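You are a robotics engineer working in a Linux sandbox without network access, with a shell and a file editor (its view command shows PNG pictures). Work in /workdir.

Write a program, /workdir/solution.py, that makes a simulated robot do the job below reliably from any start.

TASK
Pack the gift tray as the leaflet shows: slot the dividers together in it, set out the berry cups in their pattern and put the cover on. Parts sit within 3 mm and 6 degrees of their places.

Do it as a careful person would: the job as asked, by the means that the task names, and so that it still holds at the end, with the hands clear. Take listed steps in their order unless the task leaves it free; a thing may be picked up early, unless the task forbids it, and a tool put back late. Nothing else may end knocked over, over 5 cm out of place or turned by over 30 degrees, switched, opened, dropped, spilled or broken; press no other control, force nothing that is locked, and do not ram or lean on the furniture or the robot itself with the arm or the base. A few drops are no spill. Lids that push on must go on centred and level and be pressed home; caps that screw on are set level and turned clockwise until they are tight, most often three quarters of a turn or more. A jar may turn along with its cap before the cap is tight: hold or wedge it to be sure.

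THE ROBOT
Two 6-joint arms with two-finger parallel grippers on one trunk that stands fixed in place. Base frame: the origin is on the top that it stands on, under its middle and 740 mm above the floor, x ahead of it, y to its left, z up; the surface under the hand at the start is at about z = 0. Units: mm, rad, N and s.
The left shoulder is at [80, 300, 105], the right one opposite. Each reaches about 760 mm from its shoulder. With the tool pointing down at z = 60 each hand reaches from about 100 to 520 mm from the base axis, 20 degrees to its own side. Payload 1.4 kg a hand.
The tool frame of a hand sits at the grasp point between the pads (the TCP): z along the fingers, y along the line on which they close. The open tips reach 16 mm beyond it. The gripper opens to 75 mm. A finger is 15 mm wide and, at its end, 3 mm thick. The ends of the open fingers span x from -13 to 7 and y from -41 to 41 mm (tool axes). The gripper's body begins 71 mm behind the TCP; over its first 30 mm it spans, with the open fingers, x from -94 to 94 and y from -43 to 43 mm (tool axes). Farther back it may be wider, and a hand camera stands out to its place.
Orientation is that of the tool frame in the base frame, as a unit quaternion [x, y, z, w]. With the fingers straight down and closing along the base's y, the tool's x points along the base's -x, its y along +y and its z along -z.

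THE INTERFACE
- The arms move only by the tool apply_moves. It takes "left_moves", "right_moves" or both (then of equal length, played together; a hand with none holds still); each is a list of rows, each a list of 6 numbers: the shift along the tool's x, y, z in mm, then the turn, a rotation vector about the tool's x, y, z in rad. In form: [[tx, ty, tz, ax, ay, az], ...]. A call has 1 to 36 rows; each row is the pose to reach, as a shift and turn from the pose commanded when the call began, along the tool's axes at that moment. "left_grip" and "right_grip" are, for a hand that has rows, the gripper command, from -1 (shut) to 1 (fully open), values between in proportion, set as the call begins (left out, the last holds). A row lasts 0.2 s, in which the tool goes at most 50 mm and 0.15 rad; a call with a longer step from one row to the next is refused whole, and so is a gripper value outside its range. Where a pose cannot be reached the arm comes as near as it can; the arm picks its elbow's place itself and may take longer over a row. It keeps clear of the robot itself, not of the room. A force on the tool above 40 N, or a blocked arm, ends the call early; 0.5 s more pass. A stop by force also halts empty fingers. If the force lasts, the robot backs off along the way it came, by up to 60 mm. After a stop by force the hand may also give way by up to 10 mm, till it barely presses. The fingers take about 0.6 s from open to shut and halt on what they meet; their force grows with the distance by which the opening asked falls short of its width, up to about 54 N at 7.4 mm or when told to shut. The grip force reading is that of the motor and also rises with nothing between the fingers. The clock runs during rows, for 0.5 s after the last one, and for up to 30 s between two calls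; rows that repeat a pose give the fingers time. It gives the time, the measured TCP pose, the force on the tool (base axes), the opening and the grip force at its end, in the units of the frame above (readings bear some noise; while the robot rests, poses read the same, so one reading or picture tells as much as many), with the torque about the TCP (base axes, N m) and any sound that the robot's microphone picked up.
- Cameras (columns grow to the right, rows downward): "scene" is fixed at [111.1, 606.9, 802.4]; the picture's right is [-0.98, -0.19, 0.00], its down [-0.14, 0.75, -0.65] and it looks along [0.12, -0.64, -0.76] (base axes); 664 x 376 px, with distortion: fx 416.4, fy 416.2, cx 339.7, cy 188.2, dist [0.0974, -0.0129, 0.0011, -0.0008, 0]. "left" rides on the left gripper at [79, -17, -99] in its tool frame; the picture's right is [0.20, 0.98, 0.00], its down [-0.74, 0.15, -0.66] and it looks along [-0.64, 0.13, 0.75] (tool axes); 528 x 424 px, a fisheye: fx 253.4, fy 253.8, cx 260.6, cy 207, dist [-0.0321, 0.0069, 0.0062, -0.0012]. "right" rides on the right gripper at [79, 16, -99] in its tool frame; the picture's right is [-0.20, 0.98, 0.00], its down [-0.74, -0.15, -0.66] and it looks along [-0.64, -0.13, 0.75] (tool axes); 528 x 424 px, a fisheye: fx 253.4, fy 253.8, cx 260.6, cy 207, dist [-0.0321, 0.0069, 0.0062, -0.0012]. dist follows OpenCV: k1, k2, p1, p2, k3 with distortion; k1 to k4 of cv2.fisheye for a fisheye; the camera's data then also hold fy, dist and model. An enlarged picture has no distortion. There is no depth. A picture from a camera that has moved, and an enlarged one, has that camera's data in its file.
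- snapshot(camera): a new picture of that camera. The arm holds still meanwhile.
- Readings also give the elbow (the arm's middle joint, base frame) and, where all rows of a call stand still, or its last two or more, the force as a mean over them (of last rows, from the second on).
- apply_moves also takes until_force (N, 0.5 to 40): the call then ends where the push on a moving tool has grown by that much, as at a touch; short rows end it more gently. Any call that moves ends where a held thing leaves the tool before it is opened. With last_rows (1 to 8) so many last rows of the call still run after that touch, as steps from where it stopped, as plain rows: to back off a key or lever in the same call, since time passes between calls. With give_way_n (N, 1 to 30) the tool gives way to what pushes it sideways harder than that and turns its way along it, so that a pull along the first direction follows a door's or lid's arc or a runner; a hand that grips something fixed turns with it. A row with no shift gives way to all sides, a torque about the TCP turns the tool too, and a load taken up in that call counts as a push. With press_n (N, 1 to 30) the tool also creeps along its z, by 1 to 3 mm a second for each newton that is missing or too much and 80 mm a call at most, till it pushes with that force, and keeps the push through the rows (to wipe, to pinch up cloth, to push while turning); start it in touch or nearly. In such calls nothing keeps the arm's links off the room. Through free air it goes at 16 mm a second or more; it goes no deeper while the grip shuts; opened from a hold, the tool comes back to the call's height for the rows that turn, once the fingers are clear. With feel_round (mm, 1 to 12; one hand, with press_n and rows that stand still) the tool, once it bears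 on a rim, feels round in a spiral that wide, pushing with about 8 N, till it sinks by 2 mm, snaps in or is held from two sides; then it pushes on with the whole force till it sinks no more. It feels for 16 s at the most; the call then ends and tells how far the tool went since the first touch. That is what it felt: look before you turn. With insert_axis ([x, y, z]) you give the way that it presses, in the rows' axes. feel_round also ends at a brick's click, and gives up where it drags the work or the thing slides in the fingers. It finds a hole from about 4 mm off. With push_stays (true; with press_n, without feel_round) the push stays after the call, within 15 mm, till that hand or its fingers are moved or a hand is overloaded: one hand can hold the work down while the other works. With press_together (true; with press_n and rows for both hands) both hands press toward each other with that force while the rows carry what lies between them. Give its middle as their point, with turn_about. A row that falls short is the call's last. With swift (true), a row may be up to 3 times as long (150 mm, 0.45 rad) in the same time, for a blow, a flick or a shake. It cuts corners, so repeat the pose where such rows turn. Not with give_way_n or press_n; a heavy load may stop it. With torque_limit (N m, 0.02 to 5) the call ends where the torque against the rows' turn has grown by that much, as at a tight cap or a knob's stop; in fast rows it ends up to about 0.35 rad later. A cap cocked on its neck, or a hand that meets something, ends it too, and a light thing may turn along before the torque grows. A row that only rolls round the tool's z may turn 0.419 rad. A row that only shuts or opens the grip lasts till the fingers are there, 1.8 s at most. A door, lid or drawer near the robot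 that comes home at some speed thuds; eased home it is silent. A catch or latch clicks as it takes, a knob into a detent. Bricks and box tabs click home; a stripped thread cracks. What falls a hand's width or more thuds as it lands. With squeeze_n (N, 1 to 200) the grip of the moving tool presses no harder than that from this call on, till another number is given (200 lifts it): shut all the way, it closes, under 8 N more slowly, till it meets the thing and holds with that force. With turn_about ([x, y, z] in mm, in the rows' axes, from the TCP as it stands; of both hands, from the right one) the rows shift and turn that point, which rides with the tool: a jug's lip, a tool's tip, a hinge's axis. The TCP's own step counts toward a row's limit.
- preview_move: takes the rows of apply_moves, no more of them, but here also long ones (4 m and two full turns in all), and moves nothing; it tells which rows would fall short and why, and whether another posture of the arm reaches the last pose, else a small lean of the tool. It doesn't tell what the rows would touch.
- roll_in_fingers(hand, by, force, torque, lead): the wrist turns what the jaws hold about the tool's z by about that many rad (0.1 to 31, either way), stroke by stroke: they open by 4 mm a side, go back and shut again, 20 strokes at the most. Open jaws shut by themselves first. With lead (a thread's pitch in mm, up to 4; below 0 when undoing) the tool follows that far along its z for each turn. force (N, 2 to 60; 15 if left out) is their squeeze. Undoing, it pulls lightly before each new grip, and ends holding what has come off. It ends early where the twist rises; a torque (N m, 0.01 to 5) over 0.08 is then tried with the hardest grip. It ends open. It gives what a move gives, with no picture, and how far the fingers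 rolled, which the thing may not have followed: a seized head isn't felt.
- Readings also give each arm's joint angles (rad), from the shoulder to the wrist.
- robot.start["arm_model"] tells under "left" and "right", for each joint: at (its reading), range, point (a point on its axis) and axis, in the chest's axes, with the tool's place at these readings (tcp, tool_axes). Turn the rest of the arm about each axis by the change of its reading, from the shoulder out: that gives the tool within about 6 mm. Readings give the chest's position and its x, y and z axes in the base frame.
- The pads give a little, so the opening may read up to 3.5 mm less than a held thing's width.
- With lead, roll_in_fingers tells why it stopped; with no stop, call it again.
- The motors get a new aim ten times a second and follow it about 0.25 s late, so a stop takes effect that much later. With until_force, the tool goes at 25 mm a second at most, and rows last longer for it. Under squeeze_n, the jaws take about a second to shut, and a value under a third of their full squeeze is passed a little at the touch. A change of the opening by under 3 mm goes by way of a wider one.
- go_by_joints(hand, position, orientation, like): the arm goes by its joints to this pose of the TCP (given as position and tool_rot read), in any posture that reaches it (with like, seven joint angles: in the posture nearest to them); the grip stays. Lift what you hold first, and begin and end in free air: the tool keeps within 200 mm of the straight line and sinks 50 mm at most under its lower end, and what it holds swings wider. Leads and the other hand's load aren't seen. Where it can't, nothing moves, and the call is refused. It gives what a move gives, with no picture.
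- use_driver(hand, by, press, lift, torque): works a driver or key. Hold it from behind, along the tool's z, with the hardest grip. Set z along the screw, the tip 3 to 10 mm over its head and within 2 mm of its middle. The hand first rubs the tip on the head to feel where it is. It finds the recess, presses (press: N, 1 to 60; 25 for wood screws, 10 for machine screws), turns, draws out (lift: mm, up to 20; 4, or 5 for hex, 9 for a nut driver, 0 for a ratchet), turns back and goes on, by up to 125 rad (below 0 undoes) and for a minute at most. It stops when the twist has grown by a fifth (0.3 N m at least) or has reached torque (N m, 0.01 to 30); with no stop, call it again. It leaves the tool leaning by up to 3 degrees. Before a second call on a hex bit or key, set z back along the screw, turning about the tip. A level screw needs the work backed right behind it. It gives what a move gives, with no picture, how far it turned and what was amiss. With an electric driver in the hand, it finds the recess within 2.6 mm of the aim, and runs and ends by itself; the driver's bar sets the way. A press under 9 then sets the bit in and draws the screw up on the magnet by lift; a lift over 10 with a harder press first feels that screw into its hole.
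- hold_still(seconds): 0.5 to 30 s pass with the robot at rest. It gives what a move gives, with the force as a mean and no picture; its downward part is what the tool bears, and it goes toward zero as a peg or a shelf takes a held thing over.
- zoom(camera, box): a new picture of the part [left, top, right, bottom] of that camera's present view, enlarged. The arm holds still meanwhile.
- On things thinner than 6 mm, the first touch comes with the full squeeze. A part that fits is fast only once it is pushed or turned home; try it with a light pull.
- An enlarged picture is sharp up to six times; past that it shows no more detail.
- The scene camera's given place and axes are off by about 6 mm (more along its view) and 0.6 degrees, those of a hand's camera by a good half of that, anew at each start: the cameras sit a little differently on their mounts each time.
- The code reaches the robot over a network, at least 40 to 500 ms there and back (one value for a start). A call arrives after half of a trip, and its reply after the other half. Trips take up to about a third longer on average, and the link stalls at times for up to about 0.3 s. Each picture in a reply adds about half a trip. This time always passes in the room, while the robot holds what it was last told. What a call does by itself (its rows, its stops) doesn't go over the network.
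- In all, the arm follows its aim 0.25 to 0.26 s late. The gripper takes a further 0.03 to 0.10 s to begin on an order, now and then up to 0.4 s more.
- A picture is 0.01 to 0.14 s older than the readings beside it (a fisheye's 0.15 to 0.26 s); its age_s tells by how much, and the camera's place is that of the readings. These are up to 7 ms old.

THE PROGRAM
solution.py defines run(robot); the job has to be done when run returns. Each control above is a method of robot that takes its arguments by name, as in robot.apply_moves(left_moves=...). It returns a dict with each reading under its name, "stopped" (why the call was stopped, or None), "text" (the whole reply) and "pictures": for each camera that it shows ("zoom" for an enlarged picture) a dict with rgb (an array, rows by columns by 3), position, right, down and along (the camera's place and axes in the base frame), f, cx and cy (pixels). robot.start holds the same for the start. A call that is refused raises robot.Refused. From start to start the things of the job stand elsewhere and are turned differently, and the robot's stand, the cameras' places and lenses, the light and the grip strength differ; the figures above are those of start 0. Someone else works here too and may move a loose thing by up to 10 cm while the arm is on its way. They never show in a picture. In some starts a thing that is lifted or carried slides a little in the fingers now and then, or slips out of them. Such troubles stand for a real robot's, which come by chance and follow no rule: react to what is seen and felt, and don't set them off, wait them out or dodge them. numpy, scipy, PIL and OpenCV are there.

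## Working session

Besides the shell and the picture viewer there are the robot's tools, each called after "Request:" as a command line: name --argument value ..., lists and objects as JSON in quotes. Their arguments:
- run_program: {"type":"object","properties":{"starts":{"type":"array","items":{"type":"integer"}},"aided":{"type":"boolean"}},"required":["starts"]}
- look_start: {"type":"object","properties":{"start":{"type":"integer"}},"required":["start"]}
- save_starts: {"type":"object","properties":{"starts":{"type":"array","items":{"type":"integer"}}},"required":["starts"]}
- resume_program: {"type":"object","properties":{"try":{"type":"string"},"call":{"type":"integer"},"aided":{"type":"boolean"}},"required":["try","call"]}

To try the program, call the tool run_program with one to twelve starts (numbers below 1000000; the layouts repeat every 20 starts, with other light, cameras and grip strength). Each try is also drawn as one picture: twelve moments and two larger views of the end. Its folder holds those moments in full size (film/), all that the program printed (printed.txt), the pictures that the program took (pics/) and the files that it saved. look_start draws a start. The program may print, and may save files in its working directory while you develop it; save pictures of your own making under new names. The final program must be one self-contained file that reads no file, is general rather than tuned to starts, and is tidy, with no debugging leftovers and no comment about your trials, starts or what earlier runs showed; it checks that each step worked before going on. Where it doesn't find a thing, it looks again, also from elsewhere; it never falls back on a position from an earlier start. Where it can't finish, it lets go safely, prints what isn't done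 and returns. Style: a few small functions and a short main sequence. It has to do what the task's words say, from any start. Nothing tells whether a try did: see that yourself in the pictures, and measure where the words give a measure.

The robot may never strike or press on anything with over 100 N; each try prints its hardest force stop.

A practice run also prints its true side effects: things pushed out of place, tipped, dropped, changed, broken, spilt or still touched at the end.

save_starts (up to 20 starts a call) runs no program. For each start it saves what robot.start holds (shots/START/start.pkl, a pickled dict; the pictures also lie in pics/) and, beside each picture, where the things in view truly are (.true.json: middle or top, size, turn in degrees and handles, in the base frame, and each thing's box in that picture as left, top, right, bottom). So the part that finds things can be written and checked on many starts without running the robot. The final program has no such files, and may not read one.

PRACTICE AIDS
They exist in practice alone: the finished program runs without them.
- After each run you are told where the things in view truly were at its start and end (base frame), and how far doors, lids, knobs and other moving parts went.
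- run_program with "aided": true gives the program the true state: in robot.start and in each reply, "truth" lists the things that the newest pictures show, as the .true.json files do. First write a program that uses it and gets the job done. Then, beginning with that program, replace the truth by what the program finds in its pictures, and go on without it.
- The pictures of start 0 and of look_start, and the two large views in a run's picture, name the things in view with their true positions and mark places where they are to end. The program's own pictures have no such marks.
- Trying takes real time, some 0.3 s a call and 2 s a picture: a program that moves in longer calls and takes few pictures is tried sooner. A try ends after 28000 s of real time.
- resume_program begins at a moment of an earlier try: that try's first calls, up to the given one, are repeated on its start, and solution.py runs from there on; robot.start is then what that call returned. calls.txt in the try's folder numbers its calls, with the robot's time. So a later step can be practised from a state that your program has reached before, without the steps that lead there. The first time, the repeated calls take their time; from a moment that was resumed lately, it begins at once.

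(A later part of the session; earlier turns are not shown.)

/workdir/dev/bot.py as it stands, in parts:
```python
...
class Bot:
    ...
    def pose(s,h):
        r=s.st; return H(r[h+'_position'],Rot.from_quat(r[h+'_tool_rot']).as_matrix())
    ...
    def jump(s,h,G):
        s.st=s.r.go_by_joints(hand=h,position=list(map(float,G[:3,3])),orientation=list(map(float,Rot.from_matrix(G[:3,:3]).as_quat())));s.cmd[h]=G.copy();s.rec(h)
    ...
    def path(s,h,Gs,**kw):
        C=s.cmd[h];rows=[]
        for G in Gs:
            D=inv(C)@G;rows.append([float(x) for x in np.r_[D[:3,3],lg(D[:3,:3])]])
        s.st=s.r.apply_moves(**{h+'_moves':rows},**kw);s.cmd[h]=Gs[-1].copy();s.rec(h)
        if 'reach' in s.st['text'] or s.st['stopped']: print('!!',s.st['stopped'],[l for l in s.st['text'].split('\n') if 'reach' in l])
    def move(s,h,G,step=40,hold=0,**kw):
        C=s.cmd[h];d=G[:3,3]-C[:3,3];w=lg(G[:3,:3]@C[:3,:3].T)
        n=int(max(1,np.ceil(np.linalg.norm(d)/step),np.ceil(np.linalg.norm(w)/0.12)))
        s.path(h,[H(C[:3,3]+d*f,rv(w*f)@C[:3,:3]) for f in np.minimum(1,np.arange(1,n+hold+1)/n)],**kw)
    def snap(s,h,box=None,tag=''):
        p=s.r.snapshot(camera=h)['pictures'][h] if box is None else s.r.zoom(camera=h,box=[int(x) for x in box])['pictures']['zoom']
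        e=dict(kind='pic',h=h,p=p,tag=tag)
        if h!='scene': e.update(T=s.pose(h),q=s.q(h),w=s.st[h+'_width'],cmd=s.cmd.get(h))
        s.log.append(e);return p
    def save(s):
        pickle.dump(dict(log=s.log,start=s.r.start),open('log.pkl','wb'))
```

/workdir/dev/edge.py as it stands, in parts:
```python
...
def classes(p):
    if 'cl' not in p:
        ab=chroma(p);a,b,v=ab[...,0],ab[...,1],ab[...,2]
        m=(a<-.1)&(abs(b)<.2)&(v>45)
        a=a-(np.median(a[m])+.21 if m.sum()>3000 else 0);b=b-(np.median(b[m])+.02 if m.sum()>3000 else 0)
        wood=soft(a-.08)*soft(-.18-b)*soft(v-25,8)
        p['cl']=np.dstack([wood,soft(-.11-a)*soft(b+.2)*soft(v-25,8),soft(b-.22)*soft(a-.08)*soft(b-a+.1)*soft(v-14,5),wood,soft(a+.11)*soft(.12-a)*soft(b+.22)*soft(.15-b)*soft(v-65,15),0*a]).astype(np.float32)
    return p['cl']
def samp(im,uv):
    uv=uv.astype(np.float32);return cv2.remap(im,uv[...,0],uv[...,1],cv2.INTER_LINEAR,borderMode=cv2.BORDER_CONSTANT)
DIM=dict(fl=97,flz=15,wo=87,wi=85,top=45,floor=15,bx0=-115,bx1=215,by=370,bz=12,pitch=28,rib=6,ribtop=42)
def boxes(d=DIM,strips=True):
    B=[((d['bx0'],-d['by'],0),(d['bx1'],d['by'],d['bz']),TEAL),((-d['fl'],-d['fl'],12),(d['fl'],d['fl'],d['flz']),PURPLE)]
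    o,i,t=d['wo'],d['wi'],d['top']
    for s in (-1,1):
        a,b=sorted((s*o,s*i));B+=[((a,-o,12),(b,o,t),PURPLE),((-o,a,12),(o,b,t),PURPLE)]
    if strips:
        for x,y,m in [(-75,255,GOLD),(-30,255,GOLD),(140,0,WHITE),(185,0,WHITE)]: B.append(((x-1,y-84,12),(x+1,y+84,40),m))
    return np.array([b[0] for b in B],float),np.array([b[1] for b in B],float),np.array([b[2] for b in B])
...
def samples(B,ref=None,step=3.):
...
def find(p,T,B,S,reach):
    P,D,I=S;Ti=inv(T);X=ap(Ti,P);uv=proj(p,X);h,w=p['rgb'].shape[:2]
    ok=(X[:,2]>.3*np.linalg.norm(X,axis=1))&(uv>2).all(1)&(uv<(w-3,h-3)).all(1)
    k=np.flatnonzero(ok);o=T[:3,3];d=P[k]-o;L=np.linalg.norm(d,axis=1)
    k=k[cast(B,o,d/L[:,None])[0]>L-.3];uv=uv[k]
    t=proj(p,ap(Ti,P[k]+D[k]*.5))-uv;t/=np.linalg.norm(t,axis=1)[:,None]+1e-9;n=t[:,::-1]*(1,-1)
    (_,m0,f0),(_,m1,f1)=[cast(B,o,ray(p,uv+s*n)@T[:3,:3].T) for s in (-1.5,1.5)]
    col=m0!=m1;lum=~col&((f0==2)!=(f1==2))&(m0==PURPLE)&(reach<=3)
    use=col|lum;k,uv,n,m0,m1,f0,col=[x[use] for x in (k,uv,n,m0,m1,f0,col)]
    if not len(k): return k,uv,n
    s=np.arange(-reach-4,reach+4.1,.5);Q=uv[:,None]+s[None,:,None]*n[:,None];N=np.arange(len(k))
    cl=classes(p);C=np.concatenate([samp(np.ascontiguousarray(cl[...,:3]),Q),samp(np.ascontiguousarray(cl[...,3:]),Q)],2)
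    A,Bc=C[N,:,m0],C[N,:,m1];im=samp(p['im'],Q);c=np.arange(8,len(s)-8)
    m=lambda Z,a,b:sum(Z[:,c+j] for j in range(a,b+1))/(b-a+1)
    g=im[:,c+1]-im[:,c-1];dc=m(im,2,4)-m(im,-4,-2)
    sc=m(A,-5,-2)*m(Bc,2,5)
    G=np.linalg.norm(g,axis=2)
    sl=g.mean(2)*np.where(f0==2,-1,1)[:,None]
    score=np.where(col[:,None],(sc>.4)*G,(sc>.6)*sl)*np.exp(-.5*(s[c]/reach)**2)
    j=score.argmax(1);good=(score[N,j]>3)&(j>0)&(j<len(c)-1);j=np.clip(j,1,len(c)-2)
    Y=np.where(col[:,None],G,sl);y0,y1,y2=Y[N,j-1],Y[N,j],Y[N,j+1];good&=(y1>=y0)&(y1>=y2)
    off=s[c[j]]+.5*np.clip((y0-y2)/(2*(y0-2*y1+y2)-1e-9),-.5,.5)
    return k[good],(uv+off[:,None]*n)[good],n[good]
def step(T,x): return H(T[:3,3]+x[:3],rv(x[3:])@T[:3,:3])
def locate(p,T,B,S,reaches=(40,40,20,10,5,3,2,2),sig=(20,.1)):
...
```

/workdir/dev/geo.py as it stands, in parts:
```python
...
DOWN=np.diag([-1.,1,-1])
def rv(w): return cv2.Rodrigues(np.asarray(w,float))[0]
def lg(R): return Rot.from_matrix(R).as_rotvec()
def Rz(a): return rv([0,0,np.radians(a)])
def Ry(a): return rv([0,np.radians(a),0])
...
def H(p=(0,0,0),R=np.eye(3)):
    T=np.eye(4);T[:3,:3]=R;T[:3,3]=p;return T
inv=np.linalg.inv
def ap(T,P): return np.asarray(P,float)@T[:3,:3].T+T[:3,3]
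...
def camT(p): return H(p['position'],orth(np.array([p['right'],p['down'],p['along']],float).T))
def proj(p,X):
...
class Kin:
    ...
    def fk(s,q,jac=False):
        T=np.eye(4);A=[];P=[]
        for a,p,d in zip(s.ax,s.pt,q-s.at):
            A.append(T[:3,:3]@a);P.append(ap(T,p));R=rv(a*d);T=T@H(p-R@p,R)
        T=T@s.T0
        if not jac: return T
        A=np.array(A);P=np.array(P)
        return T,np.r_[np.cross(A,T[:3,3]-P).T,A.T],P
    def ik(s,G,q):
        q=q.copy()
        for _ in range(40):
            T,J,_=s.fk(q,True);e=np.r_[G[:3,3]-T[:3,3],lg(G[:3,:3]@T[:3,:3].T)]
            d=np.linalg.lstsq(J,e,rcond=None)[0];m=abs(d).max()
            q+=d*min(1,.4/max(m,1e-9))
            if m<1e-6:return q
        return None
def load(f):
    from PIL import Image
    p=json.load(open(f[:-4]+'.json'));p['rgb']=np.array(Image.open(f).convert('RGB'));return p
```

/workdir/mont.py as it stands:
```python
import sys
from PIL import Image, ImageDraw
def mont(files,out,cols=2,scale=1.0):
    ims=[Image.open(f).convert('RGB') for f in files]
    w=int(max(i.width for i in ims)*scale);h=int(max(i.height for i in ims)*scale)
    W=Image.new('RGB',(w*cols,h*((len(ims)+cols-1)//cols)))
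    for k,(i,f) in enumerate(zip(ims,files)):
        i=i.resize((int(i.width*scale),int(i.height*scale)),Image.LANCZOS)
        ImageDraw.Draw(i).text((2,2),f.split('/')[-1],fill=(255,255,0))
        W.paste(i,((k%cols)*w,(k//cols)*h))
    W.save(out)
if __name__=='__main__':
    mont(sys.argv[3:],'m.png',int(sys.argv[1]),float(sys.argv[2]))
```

```bash
cd /workdir/dev; python - <<'E'
s=open('edge.py').read()
a=s.index("    s=np.arange(-reach-4");b=s.index("def step(")
s=s[:a]+'''    s=np.arange(-reach-5,reach+5.1,.5);Q=uv[:,None]+s[None,:,None]*n[:,None];N=np.arange(len(k))
    cl=classes(p);C=np.concatenate([samp(np.ascontiguousarray(cl[...,:3]),Q),samp(np.ascontiguousarray(cl[...,3:]),Q)],2)
    A,Bc=C[N,:,m0],C[N,:,m1];t=n[:,None,::-1]*(1,-1);im=(samp(p['im'],Q-t)+samp(p['im'],Q+t))/2;c=np.arange(10,len(s)-10)
    m=lambda Z,a,b:np.max([Z[:,c+j] for j in range(a,b+1)],0)
    g=im[:,c+1]-im[:,c-1]
    G=np.hypot(g[...,0]-g[...,1],g[...,2]-g[...,1])
    Y=np.where(col[:,None],G,g@np.array([.3,.59,.11])*np.where(f0==2,-1,1)[:,None])
    peak=(Y>=np.roll(Y,1,1))&(Y>=np.roll(Y,-1,1))&(Y>3);peak[:,[0,-1]]=False
    ok=np.where(col[:,None],(m(A,-8,-2)>.7)&(m(Bc,2,8)>.7)&(A[:,c-4]+Bc[:,c+4]>A[:,c+4]+Bc[:,c-4]+.5),A[:,c]>.7)
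    score=(peak&ok)*Y*np.exp(-.5*(s[c]/reach)**2)
    j=score.argmax(1);good=score[N,j]>0;j=np.clip(j,1,len(c)-2)
    y0,y1,y2=Y[N,j-1],Y[N,j],Y[N,j+1]
    off=s[c[j]]+.5*np.clip((y0-y2)/(2*(y0-2*y1+y2)-1e-9),-.5,.5)
    return k[good],(uv+off[:,None]*n)[good],n[good]
'''+s[b:]
s=s.replace("flz=15","flz=15").replace("bx0=-115,bx1=215,by=370","bx0=-112,bx1=212,by=367")
open('edge.py','w').write(s)
E
sed -i "s/keys=.*/keys=['wo','wi','bx0','bx1','by','bz','fl','top']/" t1.py; python t1.py
cd ..; cat > solution.py <<'E'
import sys; sys.path.insert(0,'/workdir/dev')
from bot import *
def run(robot):
    b=Bot(robot);rng=np.random.default_rng(1)
    tray=[t for t in robot.start['truth'] if t['name']=='gift tray parts board'][0]['centre'];ty=tray[1]
    K={h:Kin(robot.start['arm_model'][h]) for h in ('left','right')}
    for h,s in (('left',1),('right',-1)): b.jump(h,H([300,s*380,150],DOWN))
    for h,s in (('left',1),('right',-1)):
        k=K[h];q=b.q(h)
        for i in range(22):
            while True:
                G=H([rng.uniform(200,420),ty+rng.uniform(-250,100),rng.uniform(110,160)],Rz(rng.uniform(-130,130))@Ry(rng.uniform(-25,10))@DOWN)
                if i%3==2: G=H(b.cmd[h][:3,3]+rng.normal(0,4,3),rv(rng.normal(0,.04,3))@b.cmd[h][:3,:3])
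                q1=k.ik(G,k.at)
                if q1 is not None and (q1>k.rng[:,0]+.08).all() and (q1<k.rng[:,1]-.08).all() and q1[2]>.7 and G[1,3]*s>-120: break
            n=int(max(2,abs(q1-q).max()/.07+1,abs(q1[5]-q[5])/.06));Gs=[k.fk(q+(q1-q)*(j+1)/n) for j in range(n)];Gs+=Gs[-1:]*2
            for j in range(0,len(Gs),18): b.path(h,Gs[j:j+18])
            q=q1;b.snap(h)
        G=H([300,s*380,150],DOWN);q1=k.ik(G,k.at);n=int(abs(q1-q).max()/.06+1);Gs=[k.fk(q+(q1-q)*(j+1)/n) for j in range(n)]
        for j in range(0,len(Gs),18): b.path(h,Gs[j:j+18])
    b.save()
E
```

```text
{'wo': 86.97, 'wi': 85.13, 'bx0': -111.93, 'bx1': 213.01, 'by': 368.44, 'bz': 10.26, 'fl': 96.95, 'top': 43.66} 0.16340323579014332
{'wo': 86.98, 'wi': 85.14, 'bx0': -111.92, 'bx1': 213.02, 'by': 368.38, 'bz': 10.21, 'fl': 96.96, 'top': 43.58} 0.17638802891804473
{'wo': 86.98, 'wi': 85.15, 'bx0': -111.92, 'bx1': 213.01, 'by': 368.39, 'bz': 10.22, 'fl': 96.96, 'top': 43.59} 0.17564224348328905
{'wo': 86.98, 'wi': 85.15, 'bx0': -111.92, 'bx1': 213.01, 'by': 368.38, 'bz': 10.21, 'fl': 96.96, 'top': 43.59} 0.17783347352510565
[ 3.4  4.  -3.4] [1.69 1.41 1.41] 911 0.17 [0.3  0.2  0.18]
[ 3.4  3.9 -2.9] [1.68 1.71 1.15] 535 0.14 [0.27 0.19 0.12]
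[ 3.2  3.3 -2.1] [1.23 1.78 1.18] 426 0.14 [0.26 0.16 0.1 ]
[  4.7   5.1 -10.1] [1.75 1.97 1.53] 581 0.15 [0.18 0.2  0.1 ]
[ 2.4 -0.2 -0.6] [0.27 1.85 1.14] 786 0.24 [0.26 0.26 0.17]
[ 2.6 -0.5 -0.3] [-0.18  2.05  1.14] 935 0.16 [0.23 0.27 0.17]
[  2.6   6.  -10.9] [1.5 1.4 0.6] 308 0.14 [0.72 5.74 1.17]
[ 4.1  4.4 -3.8] [1.69 1.47 1.23] 626 0.15 [0.27 0.17 0.13]
[-9.3 -5.1  2.1] [ 0.17 -0.18 -0.37] 1026 0.14 [0.73 1.27 1.17]
[-15.6   3.5  -5.3] [-0.2  -0.7  -0.44] 1588 0.25 [1.76 2.93 2.82]
```

Request:
run_program --starts '[20,12]' --aided true

```text
start 20: the program ran to its end; ended at 220 s after 111 calls; force stops 0; side effects: none; picture: runs/007_start20/film.png
truly, at the start (base frame, mm): divider strip middle [215.0, 235.0, 26.0], turned -90.0 degrees; divider strip middle [260.0, 235.0, 26.0], turned -90.0 degrees; divider strip middle [430.0, -20.0, 26.0], turned -90.0 degrees; divider strip middle [475.0, -20.0, 26.0], turned -90.0 degrees; berry cup middle [355.0, -273.0, 37.0], turned -34.0 degrees; berry cup middle [420.0, -167.0, 37.0], turned -131.0 degrees; berry cup middle [156.0, -227.0, 25.0], turned -162.0 degrees; berry cup middle [201.0, -410.0, 25.0], turned -115.0 degrees; berry cup middle [491.0, -286.0, 37.0], turned -167.0 degrees; berry cup middle [138.0, -69.0, 25.0], turned -30.0 degrees; berry cup middle [310.0, -185.0, 37.0], turned 172.0 degrees; berry cup middle [377.0, -408.0, 25.0], turned -124.0 degrees; berry cup middle [430.0, -262.0, 37.0], turned 99.0 degrees; gift cover middle [400.0, 235.0, 56.0], turned -90.0 degrees; gift tray parts board middle [340.0, -20.0, 12.0], turned -90.0 degrees; gift tray middle [290.0, -20.0, 29.0], turned -90.0 degrees
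truly, at the end (base frame, mm): divider strip middle [215.0, 235.0, 26.0], turned -90.0 degrees; divider strip middle [260.0, 235.0, 26.0], turned -90.0 degrees; divider strip middle [430.0, -20.0, 26.0], turned -90.0 degrees; divider strip middle [475.0, -20.0, 26.0], turned -90.0 degrees; berry cup middle [355.0, -273.0, 37.0], turned -34.0 degrees; berry cup middle [420.0, -167.0, 37.0], turned -131.0 degrees; berry cup middle [156.0, -227.0, 25.0], turned -162.0 degrees; berry cup middle [201.0, -410.0, 25.0], turned -115.0 degrees; berry cup middle [491.0, -286.0, 37.0], turned -167.0 degrees; berry cup middle [138.0, -69.0, 25.0], turned -30.0 degrees; berry cup middle [310.0, -185.0, 37.0], turned 172.0 degrees; berry cup middle [377.0, -408.0, 25.0], turned -124.0 degrees; berry cup middle [430.0, -262.0, 37.0], turned 99.0 degrees; gift cover middle [400.0, 235.0, 56.0], turned -90.0 degrees; gift tray middle [290.0, -20.0, 29.0], turned -90.0 degrees; gift tray parts board middle [340.0, -20.0, 12.0], turned -90.0 degrees

start 12: the program ran to its end; ended at 195 s after 113 calls; force stops 0; side effects: none; picture: runs/007_start12/film.png
truly, at the start (base frame, mm): divider strip middle [215.0, 335.0, 26.0], turned -90.0 degrees; divider strip middle [260.0, 335.0, 26.0], turned -90.0 degrees; divider strip middle [430.0, 80.0, 26.0], turned -90.0 degrees; divider strip middle [475.0, 80.0, 26.0], turned -90.0 degrees; berry cup middle [462.0, -253.0, 37.0], turned -111.0 degrees; berry cup middle [317.0, -336.0, 25.0], turned -51.0 degrees; berry cup middle [153.0, -250.0, 25.0], turned -29.0 degrees; berry cup middle [152.0, -141.0, 25.0], turned -43.0 degrees; berry cup middle [123.0, 225.0, 19.0], turned 86.0 degrees; berry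 cup middle [147.0, -64.0, 25.0], turned 119.0 degrees; berry cup middle [431.0, -108.0, 37.0], turned 68.0 degrees; berry cup middle [143.0, 76.0, 25.0], turned 33.0 degrees; berry cup middle [442.0, -320.0, 25.0], turned -179.0 degrees; gift cover middle [400.0, 335.0, 56.0], turned -90.0 degrees; gift tray parts board middle [340.0, 80.0, 12.0], turned -90.0 degrees; gift tray middle [290.0, 80.0, 29.0], turned -90.0 degrees
truly, at the end (base frame, mm): divider strip middle [215.0, 335.0, 26.0], turned -90.0 degrees; divider strip middle [260.0, 335.0, 26.0], turned -90.0 degrees; divider strip middle [430.0, 80.0, 26.0], turned -90.0 degrees; divider strip middle [475.0, 80.0, 26.0], turned -90.0 degrees; berry cup middle [462.0, -253.0, 37.0], turned -111.0 degrees; berry cup middle [317.0, -336.0, 25.0], turned -51.0 degrees; berry cup middle [153.0, -250.0, 25.0], turned -29.0 degrees; berry cup middle [152.0, -141.0, 25.0], turned -43.0 degrees; berry cup middle [123.0, 225.0, 19.0], turned 86.0 degrees; berry cup middle [147.0, -64.0, 25.0], turned 119.0 degrees; berry cup middle [431.0, -108.0, 37.0], turned 68.0 degrees; berry cup middle [143.0, 76.0, 25.0], turned 33.0 degrees; berry cup middle [442.0, -320.0, 25.0], turned -179.0 degrees; gift cover middle [400.0, 335.0, 56.0], turned -90.0 degrees; gift tray middle [290.0, 80.0, 29.0], turned -90.0 degrees; gift tray parts board middle [340.0, 80.0, 12.0], turned -90.0 degrees
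```

```bash
cd /workdir/dev; cat > t3.py <<'E'
from edge import *
import sys
from scipy.optimize import least_squares
np.set_printoptions(linewidth=200,precision=2,suppress=True)
B=boxes();S=samples(B)
for run,tray in (('007_start20',(290,-20,0)),('007_start12',(290,80,0))):
    D=pickle.load(open(f'/workdir/runs/{run}/log.pkl','rb'));L=D['log'];W=H(-np.array(tray))
    for h in ('left','right'):
        K=Kin(D['start']['arm_model'][h]);rows=[];qp=None;dq=np.zeros(6)
        for e in L:
            if e['h']!=h: continue
            if e['kind']=='move':
                if qp is not None: d=e['q']-qp;dq=np.where(abs(d)>.004,np.sign(d),dq)
                qp=e['q'];continue
            p=e['p'];T,inf=locate(p,W@camT(p),B,S,reaches=(40,40,30,20,10,5,3,2,2))
            if inf is None: continue
            rows.append(dict(T=inv(W)@T,C=camT(p),q=e['q'],dq=dq.copy(),cov=inf['cov'],n=(abs(inf['r'])<.7).sum(),tool=e['T'],cmd=e['cmd']))
        pickle.dump((rows,D['start']['arm_model'][h]),open(f'cal_{run}_{h}.pkl','wb'))
E
python t3.py; cat > t4.py <<'E'
from edge import *
import glob
np.set_printoptions(linewidth=200,precision=2,suppress=True)
for f in sorted(glob.glob('cal_007*.pkl')):
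    rows,m=pickle.load(open(f,'rb'));K=Kin(m);print(f)
    rows=[r for r in rows if r['n']>250 and np.sqrt(np.diag(r['cov'])[:3]).max()<1]
    def design(r,mode):
        T,J,P=K.fk(r['q'],True);C=r['C'];c=C[:3,3];A=J[3:].T
        Jc=np.r_[np.cross(A,c-P).T,A.T]
        cols=[Jc,np.r_[C[:3,:3],np.zeros((3,3))],np.r_[np.zeros((3,3)),C[:3,:3]]]
        pr=[[.05]*6,[3]*3,[.005]*3]
        if 'g' in mode:
            tau=np.array([np.cross(T[:3,3]-T[:3,2]*110-P[j],[0,0,-1])@A[j] for j in range(6)])/300
            cols.append(Jc*tau);pr.append([.03]*6)
        if 'b' in mode: cols.append(Jc*r['dq']);pr.append([.02]*6)
        if 's' in mode: cols.append(Jc*(r['q']-K.at));pr.append([.02]*6)
        if 'w' in mode: cols.append(np.r_[np.c_[np.eye(3),np.cross(np.eye(3),c).T],np.c_[np.zeros((3,3)),np.eye(3)]]);pr.append([3]*3+[.01]*3)
        return np.hstack(cols),np.concatenate(pr)
    Y=np.array([np.r_[r['T'][:3,3]-r['C'][:3,3],lg(r['T'][:3,:3]@r['C'][:3,:3].T)] for r in rows])
    sc=np.array([1,1,1,57.3,57.3,57.3]);print(len(rows),'mean',Y.mean(0)*sc,'sd',Y.std(0)*sc)
    for mode in ['','g','b','gb','gbs','gbw','gbsw']:
        X=np.array([design(r,mode)[0] for r in rows]);pr=design(rows[0],mode)[1];w=np.array([1,1,1,300,300,300])*2
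        Xw=(X*w[:,None]).reshape(-1,X.shape[2]);x=np.linalg.solve(Xw.T@Xw+np.diag(1/pr**2),Xw.T@(Y*w).ravel())
        print('  %5s'%mode,(Y-X@x).std(0)*sc, *(('\n      off',x[:6]*57.3,'cam',x[6:9],x[9:12]*57.3,'\n      g',x[12:18]*57.3,'b',x[18:24]*57.3) if mode=='gb' else ()))
E
python t4.py
```

```text
cal_007_start12_left.pkl
22 mean [ 0.75  6.11 -3.31  3.98 -1.46 -4.74] sd [6.   3.3  4.42 0.39 0.94 0.38]
        [1.36 1.14 1.58 0.22 0.13 0.21]
      g [1.38 1.13 1.57 0.19 0.1  0.21]
      b [0.78 0.79 1.46 0.23 0.12 0.17]
     gb [0.78 0.81 1.49 0.19 0.1  0.17] 
      off [ 0.64  0.89 -1.01  0.86  2.94 -4.69] cam [-1.64  0.36 -4.47] [0.22 0.03 0.12] 
      g [ 0.    0.36  0.63  1.39  2.14 -2.07] b [-0.21 -0.04  0.08  0.02 -0.05 -0.02]
    gbs [0.59 0.75 1.27 0.16 0.09 0.16]
    gbw [0.44 0.44 0.44 0.06 0.07 0.05]
   gbsw [0.4  0.4  0.46 0.06 0.07 0.04]
cal_007_start12_right.pkl
21 mean [-0.5  -3.38  0.83 -2.53  0.5  -2.49] sd [2.08 3.22 2.33 0.65 0.7  0.22]
        [0.82 1.46 1.47 0.3  0.25 0.18]
      g [0.87 1.43 1.62 0.26 0.21 0.18]
      b [0.86 1.03 1.51 0.29 0.25 0.1 ]
     gb [0.93 1.01 1.57 0.25 0.22 0.1 ] 
      off [-0.34  0.15  0.29  1.19  1.87  1.88] cam [-0.8   1.14 -2.51] [0.5  0.01 0.06] 
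      g [ 0.    0.49 -0.38  2.81 -0.23 -1.01] b [-0.16  0.05  0.12 -0.   -0.01 -0.02]
    gbs [0.89 0.75 1.41 0.2  0.18 0.1 ]
    gbw [0.88 0.5  0.51 0.1  0.13 0.09]
   gbsw [0.83 0.45 0.53 0.1  0.13 0.09]
cal_007_start20_left.pkl
22 mean [-1.87 -3.56 -4.91 -1.12 -0.93  0.43] sd [2.32 3.08 1.94 0.3  0.16 0.17]
        [0.67 0.81 0.77 0.12 0.18 0.17]
      g [0.68 0.74 0.46 0.08 0.16 0.16]
      b [0.5  0.66 0.74 0.11 0.17 0.07]
     gb [0.45 0.67 0.39 0.07 0.14 0.07] 
      off [ 0.77 -1.64  2.18 -1.44 -0.03  1.08] cam [ 1.94 -1.57  6.45] [0.05 0.4  0.29] 
      g [ 0.    0.58 -1.57  2.81  2.91  0.31] b [-0.13 -0.07 -0.07 -0.07 -0.07 -0.03]
    gbs [0.45 0.37 0.33 0.08 0.12 0.07]
    gbw [0.4  0.28 0.29 0.07 0.09 0.07]
   gbsw [0.38 0.25 0.22 0.05 0.09 0.06]
cal_007_start20_right.pkl
19 mean [-4.69  8.8  -3.96  0.6  -3.92  0.01] sd [4.68 6.39 3.05 0.69 0.47 0.19]
        [1.66 3.64 3.07 0.3  0.32 0.19]
      g [1.63 3.73 2.66 0.32 0.33 0.19]
      b [1.88 3.38 2.8  0.31 0.36 0.21]
     gb [1.83 3.47 2.53 0.33 0.33 0.2 ] 
      off [ 1.55 -4.75  7.05 -4.82  1.28  1.52] cam [2.75 6.07 6.27] [ 0.1   0.13 -0.05] 
      g [ 0.    1.48 -3.43  2.57  1.34  0.88] b [ 0.05 -0.38 -0.29 -0.   -0.03 -0.08]
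    gbs [1.83 2.98 2.41 0.33 0.34 0.26]
    gbw [1.35 0.57 0.51 0.12 0.25 0.1 ]
   gbsw [1.34 0.58 0.52 0.12 0.25 0.1 ]
```

```bash
cd /workdir/dev; cat > t5.py <<'E'
from edge import *
np.set_printoptions(linewidth=200,precision=2,suppress=True)
for run in ('007_start20','007_start12'):
    D=pickle.load(open(f'/workdir/runs/{run}/log.pkl','rb'));L=D['log']
    for h in ('left','right'):
        K=Kin(D['start']['arm_model'][h]);qc0=None;E=[];Dq=[];F=[]
        for i,e in enumerate(L):
            if e['h']!=h or e['kind']!='move': continue
            qc=K.ik(e['cmd'],e['q']);qm=K.ik(e['T'],e['q'])
            if qc0 is not None and i+1<len(L) and L[i+1]['kind']=='pic':
                E.append((qm-qc)*1e3);Dq.append((qc-qc0)*1e3);F.append(np.r_[K.fk(e['q'])[:3,3]-e['T'][:3,3],np.degrees(lg(K.fk(e['q'])[:3,:3]@e['T'][:3,:3].T))])
                if run=='007_start20' and h=='left': print(Dq[-1].round(0),E[-1].round(0),(e['T'][:3,3]-e['cmd'][:3,3]).round(1))
            qc0=qc
        E=np.array(E);Dq=np.array(Dq);print(run,h,'fk err',abs(np.array(F)).max(0))
        for j in range(6):
            m=abs(Dq[:,j])>30;A=np.c_[np.ones(m.sum()),np.sign(Dq[m,j])];x=np.linalg.lstsq(A,E[m,j],rcond=None)[0];print('  ',j,x,(E[m,j]-A@x).std().round(1),end='')
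        print()
E
python t5.py
```

```text
[265.  36. -27. -44.  84. 305.] [ -7.  -9.   8.   8. -12.  -9.] [-2.1  4.   0.2]
[ 119. -130.  198. -111. -269. -651.] [ -5.  13. -12.  11.   5.   7.] [ 2.1  0.5 -0.7]
[ 28.  15. -13. -23.  59.  30.] [ -5.  -2.   5.  10.  -6. -11.] [-1.   3.9 -1. ]
[-112.   19.  -46.   76.  -44.  301.] [ 4. -8. 10. -8.  6. -7.] [-1.3  0.3 -0.2]
[ 11.  -0.   1. -15.  16. -61.] [-5. -3. -2.  8. -8.  7.] [-0.7  1.1  1.3]
[ 27. -19.  22. -13.  56.  48.] [-4. 13. -9.  9. -9. -7.] [ 0.1 -0.2 -2.2]
[  55.  452. -631.  276. -328. -796.] [-7. -3. -5.  6.  5.  6.] [2.2 2.9 2.4]
[ -66. -166.  261.    0.   64.  732.] [ 5. 13. -6. -2. -5. -7.] [-0.4 -3.2 -2.5]
[-23. -24.  51. -56. -24. -87.] [  6.  16. -12.  10.   8.   4.] [ 0.1 -1.2 -2. ]
[ 100.  199. -377.   79.  110. -515.] [-6. -8. 11. -6. -6.  4.] [0.2 1.5 0.3]
[ 178.   -4.   83.    6.  -63. -739.] [-4. -3. -5. -2.  6. 12.] [ 2.1 -0.4  2. ]
[ -51.  -44.   28.  -32. -143.  -94.] [ 4. 12. -8.  5.  5.  3.] [-0.2 -0.9 -1.7]
[ -60.  -93.  118. -364. -233.  -96.] [  9.  14. -10.   9.  13.  12.] [-1.4 -0.7 -2.4]
[ -37.  258. -522.  265.  292.  826.] [  5. -12.  13.  -8. -10.  -9.] [-3.4 -0.8  1.4]
[ 40.  29. -50.  37. 120.  21.] [ -7. -10.   7.  -3.  -9.  -4.] [0.9 1.7 2.3]
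[ -75.   87.  -26.   82. -225. -806.] [  5. -15.  14.  -7.   6.   7.] [-1.8  0.5  2.7]
[  54. -252.  429. -299. -109.   33.] [ -5.  20. -15.  12.   8.  -4.] [ 3.6  1.  -3.7]
[ -8.  31. -36.  42.   9. -16.] [ -1. -11.  17. -10.  -1.   6.] [-0.9  1.5 -0.1]
[ -47.  332. -562.  240.  205.  773.] [  4. -13.  12. -10.  -8.  -4.] [-2.4 -1.5  2.7]
[ -16. -378.  567. -100.   33.  368.] [ 3. 10. -1. -0. -7. -8.] [-1.6 -1.4 -3. ]
[-26.  61. -76.  98. -32. -21.] [  4. -16.  17. -10.   6.   4.] [-1.4  1.   1.1]
[-51. -28.  38.  -5.  24. 250.] [  3.  10.  -5.   1.  -4. -11.] [-0.8 -1.7 -2. ]
007_start20 left fk err [0.57 0.81 0.71 0.13 0.11 0.14]
   0 [-0.52 -5.28] 1.4   1 [  1.28 -12.3 ] 3.6   2 [ 0.99 -9.39] 5.6   3 [ 0.74 -7.01] 4.6   4 [-0.71 -7.31] 2.3   5 [-0.14 -7.18] 2.6
007_start20 right fk err [0.57 0.66 0.58 0.15 0.14 0.11]
   0 [-0.21 -4.63] 2.2   1 [-0.57 -9.85] 3.1   2 [  1.11 -10.66] 4.4   3 [ 0.29 -7.92] 3.9   4 [ 0.25 -6.52] 2.8   5 [ 0.34 -8.85] 2.7
007_start12 left fk err [0.54 0.36 0.62 0.12 0.12 0.17]
   0 [-1.35 -4.04] 2.4   1 [  1.69 -11.29] 4.4   2 [ 0.97 -8.53] 5.7   3 [-0.17 -8.2 ] 4.9   4 [-1.18 -8.72] 2.1   5 [ 0.08 -7.88] 1.4
007_start12 right fk err [0.65 0.49 0.84 0.13 0.14 0.21]
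   0 [-1.04 -3.7 ] 2.3   1 [  2.02 -11.62] 5.0   2 [ -1.84 -11.49] 5.1   3 [ 0.45 -6.99] 4.7   4 [-1.21 -7.34] 2.4   5 [-0.52 -7.48] 2.7
```

```bash
cd /workdir
cat > solution.py <<'E'
import sys; sys.path.insert(0,'/workdir/dev')
from bot import *
np.set_printoptions(linewidth=200,precision=1,suppress=True)
def run(robot):
    b=Bot(robot);h='left';K=Kin(robot.start['arm_model'][h])
    b.jump(h,H([380,280,140],DOWN))
    def err():
        return (K.ik(b.pose(h),b.q(h))-K.ik(b.cmd[h],b.q(h)))*1e3, b.pose(h)[:3,3]-b.cmd[h][:3,3]
    b.move(h,H([300,100,90],Rz(-30)@DOWN))
    print(b.st['time_s'],*err())
    for t in (.5,.5,1,2,4,8):
        b.st=robot.hold_still(seconds=t);print('hold',b.st['time_s'],*err())
    b.move(h,H([300,140,130],Rz(-50)@DOWN))
    print(b.st['time_s'],*err())
    for t in (1,1,2,5,10):
        b.path(h,[b.cmd[h]]*t);print('rows',b.st['time_s'],*err())
    q=K.ik(b.cmd[h],b.q(h))
    d=np.array([1,1,-1,1,1,1])*.004
    for i in list(range(1,9))+list(range(7,-1,-1)):
        b.path(h,[K.fk(q+d*i)]);print('ramp',i,(K.ik(b.pose(h),q)-q)*1e3)
    for k,(amp,n,dec) in enumerate([(.02,8,.75),(.03,12,.8),(.02,6,.7),(.025,16,.85)]):
        G=H([300+10*(k%2),140-10*(k%2),100+30*(k%2)],Rz(-50+10*(k%2))@DOWN);b.move(h,G);q=K.ik(G,b.q(h));print('before',*err())
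        a=np.array([5,12,-10,8,7,8])/12*amp
        b.path(h,[K.fk(q+a*(-1)**i*dec**i) for i in range(n)]+[G]);print('dither',*err())
    b.save()
E
```

```text
(no output)
```

Request:
run_program --starts '[12]'

```text
start 12: the program ran to its end; ended at 58 s after 38 calls; force stops 0; side effects: none; picture: runs/008_start12/film.png
truly, at the start (base frame, mm): divider strip middle [215.0, 335.0, 26.0], turned -90.0 degrees; divider strip middle [260.0, 335.0, 26.0], turned -90.0 degrees; divider strip middle [430.0, 80.0, 26.0], turned -90.0 degrees; divider strip middle [475.0, 80.0, 26.0], turned -90.0 degrees; berry cup middle [462.0, -253.0, 37.0], turned -111.0 degrees; berry cup middle [317.0, -336.0, 25.0], turned -51.0 degrees; berry cup middle [153.0, -250.0, 25.0], turned -29.0 degrees; berry cup middle [152.0, -141.0, 25.0], turned -43.0 degrees; berry cup middle [123.0, 225.0, 19.0], turned 86.0 degrees; berry cup middle [147.0, -64.0, 25.0], turned 119.0 degrees; berry cup middle [431.0, -108.0, 37.0], turned 68.0 degrees; berry cup middle [143.0, 76.0, 25.0], turned 33.0 degrees; berry cup middle [442.0, -320.0, 25.0], turned -179.0 degrees; gift cover middle [400.0, 335.0, 56.0], turned -90.0 degrees; gift tray parts board middle [340.0, 80.0, 12.0], turned -90.0 degrees; gift tray middle [290.0, 80.0, 29.0], turned -90.0 degrees
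truly, at the end (base frame, mm): divider strip middle [215.0, 335.0, 26.0], turned -90.0 degrees; divider strip middle [260.0, 335.0, 26.0], turned -90.0 degrees; divider strip middle [430.0, 80.0, 26.0], turned -90.0 degrees; divider strip middle [475.0, 80.0, 26.0], turned -90.0 degrees; berry cup middle [462.0, -253.0, 37.0], turned -111.0 degrees; berry cup middle [317.0, -336.0, 25.0], turned -51.0 degrees; berry cup middle [153.0, -250.0, 25.0], turned -29.0 degrees; berry cup middle [152.0, -141.0, 25.0], turned -43.0 degrees; berry cup middle [123.0, 225.0, 19.0], turned 86.0 degrees; berry cup middle [147.0, -64.0, 25.0], turned 119.0 degrees; berry cup middle [431.0, -108.0, 37.0], turned 68.0 degrees; berry cup middle [143.0, 76.0, 25.0], turned 33.0 degrees; berry cup middle [442.0, -320.0, 25.0], turned -179.0 degrees; gift cover middle [400.0, 335.0, 56.0], turned -90.0 degrees; gift tray middle [290.0, 80.0, 29.0], turned -90.0 degrees; gift tray parts board middle [340.0, 80.0, 12.0], turned -90.0 degrees
2.6 [ -4.7 -13.9  -3.3   7.7  -6.8  -9.4] [-0.2  1.1  5.1]
hold 3.7 [ -4.2 -15.3  -1.5   6.5  -8.7 -10.8] [-0.6  0.9  5.1]
hold 4.7 [ -4.2 -15.3  -1.1   6.1  -8.7 -10.8] [-0.6  0.9  5. ]
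hold 6.3 [ -4.2 -15.3  -1.1   6.1  -8.7 -10.8] [-0.6  0.9  5. ]
hold 8.9 [ -4.  -15.5  -0.3   5.6  -8.7 -10.6] [-0.7  0.9  4.9]
hold 13.5 [ -2.1 -13.3   0.3   5.4  -7.6  -8.7] [-1.1  0.6  4.1]
hold 22.0 [ -3.4 -11.9  -0.4   6.6  -8.4 -10. ] [-1.   0.9  3.9]
23.2 [ 2.1 13.4  6.5 -2.6 -5.4  7.4] [-1.6 -1.1 -5.1]
rows 24.0 [ 2.4 14.2  5.9 -2.8 -5.4  7.7] [-1.5 -1.3 -5.2]
rows 24.8 [ 2.3 14.5  5.1 -2.3 -5.4  7.5] [-1.4 -1.3 -5.1]
rows 25.8 [ 3.2 14.9  4.4 -1.6 -3.5  8.5] [-1.4 -1.3 -5. ]
rows 27.4 [ 3.2 13.4  5.5 -3.2 -3.1  8.6] [-1.3 -1.3 -4.9]
rows 30.0 [ 3.1 13.7  4.7 -2.7 -3.1  8.4] [-1.2 -1.3 -4.8]
ramp 1 [ 2.9 14.   3.9 -2.2 -3.1  8.2]
ramp 2 [ 2.9 12.2  0.4  0.3  3.6 10.9]
ramp 3 [ 8.5 12.6 -0.9  5.5  4.7 10.2]
ramp 4 [10.1 15.3 -5.6 10.   6.2 11.9]
ramp 5 [ 15.5  14.  -10.9  15.3  10.4  17.3]
ramp 6 [ 15.6  14.8 -13.2  16.5   8.5  14.8]
ramp 7 [ 26.3  19.4 -18.7  20.9  24.   22.9]
ramp 8 [ 26.5  19.6 -19.   20.9  24.   23.2]
ramp 7 [ 26.5  19.6 -19.   20.9  24.   23.2]
ramp 6 [ 22.   20.3 -18.7  19.   20.1  19.5]
ramp 5 [ 23.   18.7 -17.1  17.6  22.5  20.4]
ramp 4 [ 19.4  18.5 -15.1  15.3  20.6  18.7]
ramp 3 [ 14.7  18.7 -14.2  15.2  16.3  18.4]
ramp 2 [ 13.2  18.7 -13.8  14.8  16.3  16.9]
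ramp 1 [  7.2  17.1 -12.2   9.7  11.3  15.3]
ramp 0 [ 2.4 13.3 -6.6  8.2  3.2  4.1]
before [  1.2  11.1 -12.    9.9   4.4   2.9] [ 0.7 -0.2  0. ]
dither [ 2.8  1.9  4.3 -1.1  5.1  4.5] [-0.8  0.4 -1.4]
before [ 5.2 -7.3  8.3 -5.8  5.4 -7.9] [-0.7  0.1  0.1]
dither [ 1.5  1.5  3.2 -0.3  0.9 -2.7] [-0.6  0.2 -1.1]
before [-3.1 12.3 -7.9  3.8  0.4  9.4] [ 1.1 -0.1 -1.5]
dither [-1.3  5.   0.3  0.6 -1.1  0.4] [-0.1  0.3 -1.4]
before [  8.1 -14.5  18.2 -13.8   0.7  -6.9] [-2.1 -1.  -0.3]
dither [3.4 2.2 1.1 1.1 0.9 1.1] [-0.9 -0.5 -0.8]
```

```bash
cd /workdir; cat $(ls -d runs/*/ | tail -1)printed.txt
```

```text
2.6 [ -4.7 -13.9  -3.3   7.7  -6.8  -9.4] [-0.2  1.1  5.1]
hold 3.7 [ -4.2 -15.3  -1.5   6.5  -8.7 -10.8] [-0.6  0.9  5.1]
hold 4.7 [ -4.2 -15.3  -1.1   6.1  -8.7 -10.8] [-0.6  0.9  5. ]
hold 6.3 [ -4.2 -15.3  -1.1   6.1  -8.7 -10.8] [-0.6  0.9  5. ]
hold 8.9 [ -4.  -15.5  -0.3   5.6  -8.7 -10.6] [-0.7  0.9  4.9]
hold 13.5 [ -2.1 -13.3   0.3   5.4  -7.6  -8.7] [-1.1  0.6  4.1]
hold 22.0 [ -3.4 -11.9  -0.4   6.6  -8.4 -10. ] [-1.   0.9  3.9]
23.2 [ 2.1 13.4  6.5 -2.6 -5.4  7.4] [-1.6 -1.1 -5.1]
rows 24.0 [ 2.4 14.2  5.9 -2.8 -5.4  7.7] [-1.5 -1.3 -5.2]
rows 24.8 [ 2.3 14.5  5.1 -2.3 -5.4  7.5] [-1.4 -1.3 -5.1]
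rows 25.8 [ 3.2 14.9  4.4 -1.6 -3.5  8.5] [-1.4 -1.3 -5. ]
rows 27.4 [ 3.2 13.4  5.5 -3.2 -3.1  8.6] [-1.3 -1.3 -4.9]
rows 30.0 [ 3.1 13.7  4.7 -2.7 -3.1  8.4] [-1.2 -1.3 -4.8]
ramp 1 [ 2.9 14.   3.9 -2.2 -3.1  8.2]
ramp 2 [ 2.9 12.2  0.4  0.3  3.6 10.9]
ramp 3 [ 8.5 12.6 -0.9  5.5  4.7 10.2]
ramp 4 [10.1 15.3 -5.6 10.   6.2 11.9]
ramp 5 [ 15.5  14.  -10.9  15.3  10.4  17.3]
ramp 6 [ 15.6  14.8 -13.2  16.5   8.5  14.8]
ramp 7 [ 26.3  19.4 -18.7  20.9  24.   22.9]
ramp 8 [ 26.5  19.6 -19.   20.9  24.   23.2]
ramp 7 [ 26.5  19.6 -19.   20.9  24.   23.2]
ramp 6 [ 22.   20.3 -18.7  19.   20.1  19.5]
ramp 5 [ 23.   18.7 -17.1  17.6  22.5  20.4]
ramp 4 [ 19.4  18.5 -15.1  15.3  20.6  18.7]
ramp 3 [ 14.7  18.7 -14.2  15.2  16.3  18.4]
ramp 2 [ 13.2  18.7 -13.8  14.8  16.3  16.9]
ramp 1 [  7.2  17.1 -12.2   9.7  11.3  15.3]
ramp 0 [ 2.4 13.3 -6.6  8.2  3.2  4.1]
before [  1.2  11.1 -12.    9.9   4.4   2.9] [ 0.7 -0.2  0. ]
dither [ 2.8  1.9  4.3 -1.1  5.1  4.5] [-0.8  0.4 -1.4]
before [ 5.2 -7.3  8.3 -5.8  5.4 -7.9] [-0.7  0.1  0.1]
dither [ 1.5  1.5  3.2 -0.3  0.9 -2.7] [-0.6  0.2 -1.1]
before [-3.1 12.3 -7.9  3.8  0.4  9.4] [ 1.1 -0.1 -1.5]
dither [-1.3  5.   0.3  0.6 -1.1  0.4] [-0.1  0.3 -1.4]
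before [  8.1 -14.5  18.2 -13.8   0.7  -6.9] [-2.1 -1.  -0.3]
dither [3.4 2.2 1.1 1.1 0.9 1.1] [-0.9 -0.5 -0.8]
```

```bash
cd /workdir
cat > solution.py <<'E'
import sys; sys.path.insert(0,'/workdir/dev')
from bot import *
def run(robot):
    b=Bot(robot)
    b.jump('left',H([380,280,140],DOWN));b.jump('right',H([380,-280,140],DOWN))
    def zoomat(h,P,half,tag):
        p=b.snap(h,tag=tag)
        uv=proj(p,ap(inv(camT(p)),P));b.snap(h,[max(0,uv[0]-half),max(0,uv[1]-half),min(527,uv[0]+half),min(423,uv[1]+half)],tag)
    h='left'
    b.move(h,H([300,200,130],Rz(-60)@DOWN),hold=1,step=30)
    b.move(h,H([330,-20,130],Rz(-90)@Ry(10)@DOWN),hold=1,step=30)
    for g in (1,0,-1):
        b.path(h,[b.cmd[h]]*5,left_grip=g);b.snap(h,tag='finger');b.snap(h,[150,140,370,360],'finger')
    b.path(h,[b.cmd[h]]*5,left_grip=1)
    b.move(h,H([300,100,100],Rz(-90)@DOWN),hold=1,step=30)
    h='right'
    b.move(h,H([300,-200,140],Rz(60)@Ry(-30)@DOWN),hold=1,step=30)
    b.move(h,H([300,-110,130],Rz(90)@Ry(-45)@DOWN),hold=1,step=30)
    zoomat(h,[300,100,130],75,'side')
    b.move('left',H([300,100,100],Rz(0)@DOWN),hold=1,step=30)
    zoomat(h,[300,100,130],75,'side')
    b.move('left',H([300,280,130],Rz(0)@DOWN),hold=1,step=30)
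    b.move(h,H([400,-150,100],Rz(60)@Ry(-45)@DOWN),hold=1,step=30)
    zoomat(h,[460,-67,37],55,'cup')
    b.move(h,H([308,-230,90],Rz(90)@Ry(-40)@DOWN),hold=1,step=30)
    zoomat(h,[308,-169,37],60,'cup')
    b.move('left',H([330,350,130],Rz(45)@Ry(-30)@DOWN),hold=1,step=30)
    zoomat('left',[400,432,85],55,'bow')
    b.save()
E
```

```text
(no output)
```

Request:
run_program --starts '[2]'

```text
start 2: the program ran to its end; ended at 49 s after 32 calls; force stops 0; side effects: none; picture: runs/009_start2/film.png
truly, at the start (base frame, mm): divider strip middle [215.0, 335.0, 26.0], turned -90.0 degrees; divider strip middle [260.0, 335.0, 26.0], turned -90.0 degrees; divider strip middle [430.0, 80.0, 26.0], turned -90.0 degrees; divider strip middle [475.0, 80.0, 26.0], turned -90.0 degrees; berry cup middle [308.0, -169.0, 37.0], turned -108.0 degrees; berry cup middle [422.0, -228.0, 37.0], turned 22.0 degrees; berry cup middle [130.0, 9.0, 25.0], turned -17.0 degrees; berry cup middle [258.0, -249.0, 37.0], turned -17.0 degrees; berry cup middle [129.0, 220.0, 19.0], turned -97.0 degrees; berry cup middle [416.0, -312.0, 25.0], turned 126.0 degrees; berry cup middle [134.0, -117.0, 25.0], turned -71.0 degrees; berry cup middle [460.0, -67.0, 37.0], turned -77.0 degrees; berry cup middle [215.0, -135.0, 37.0], turned -23.0 degrees; gift cover middle [400.0, 432.0, 56.0], turned 96.0 degrees; gift tray parts board middle [340.0, 80.0, 12.0], turned -90.0 degrees; gift tray middle [290.0, 80.0, 29.0], turned -90.0 degrees
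truly, at the end (base frame, mm): divider strip middle [215.0, 335.0, 26.0], turned -90.0 degrees; divider strip middle [260.0, 335.0, 26.0], turned -90.0 degrees; divider strip middle [430.0, 80.0, 26.0], turned -90.0 degrees; divider strip middle [475.0, 80.0, 26.0], turned -90.0 degrees; berry cup middle [308.0, -169.0, 37.0], turned -108.0 degrees; berry cup middle [422.0, -228.0, 37.0], turned 22.0 degrees; berry cup middle [130.0, 9.0, 25.0], turned -17.0 degrees; berry cup middle [258.0, -249.0, 37.0], turned -17.0 degrees; berry cup middle [129.0, 220.0, 19.0], turned -97.0 degrees; berry cup middle [416.0, -312.0, 25.0], turned 126.0 degrees; berry cup middle [134.0, -117.0, 25.0], turned -71.0 degrees; berry cup middle [460.0, -67.0, 37.0], turned -77.0 degrees; berry cup middle [215.0, -135.0, 37.0], turned -23.0 degrees; gift cover middle [400.0, 432.0, 56.0], turned 96.0 degrees; gift tray middle [290.0, 80.0, 29.0], turned -90.0 degrees; gift tray parts board middle [340.0, 80.0, 12.0], turned -90.0 degrees
!! None ['left hand out of reach, approached as far as the arm can: row 5 (row 5: joint 4 at its end (1 is at the shoulder); short by 5.0 mm and 0.017 rad)']
```

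```bash
cd /workdir; python mont.py 4 0.95 $(ls $(ls -d runs/*/ | tail -1)pics/*zoom.png)
```

```text
(no output)
```

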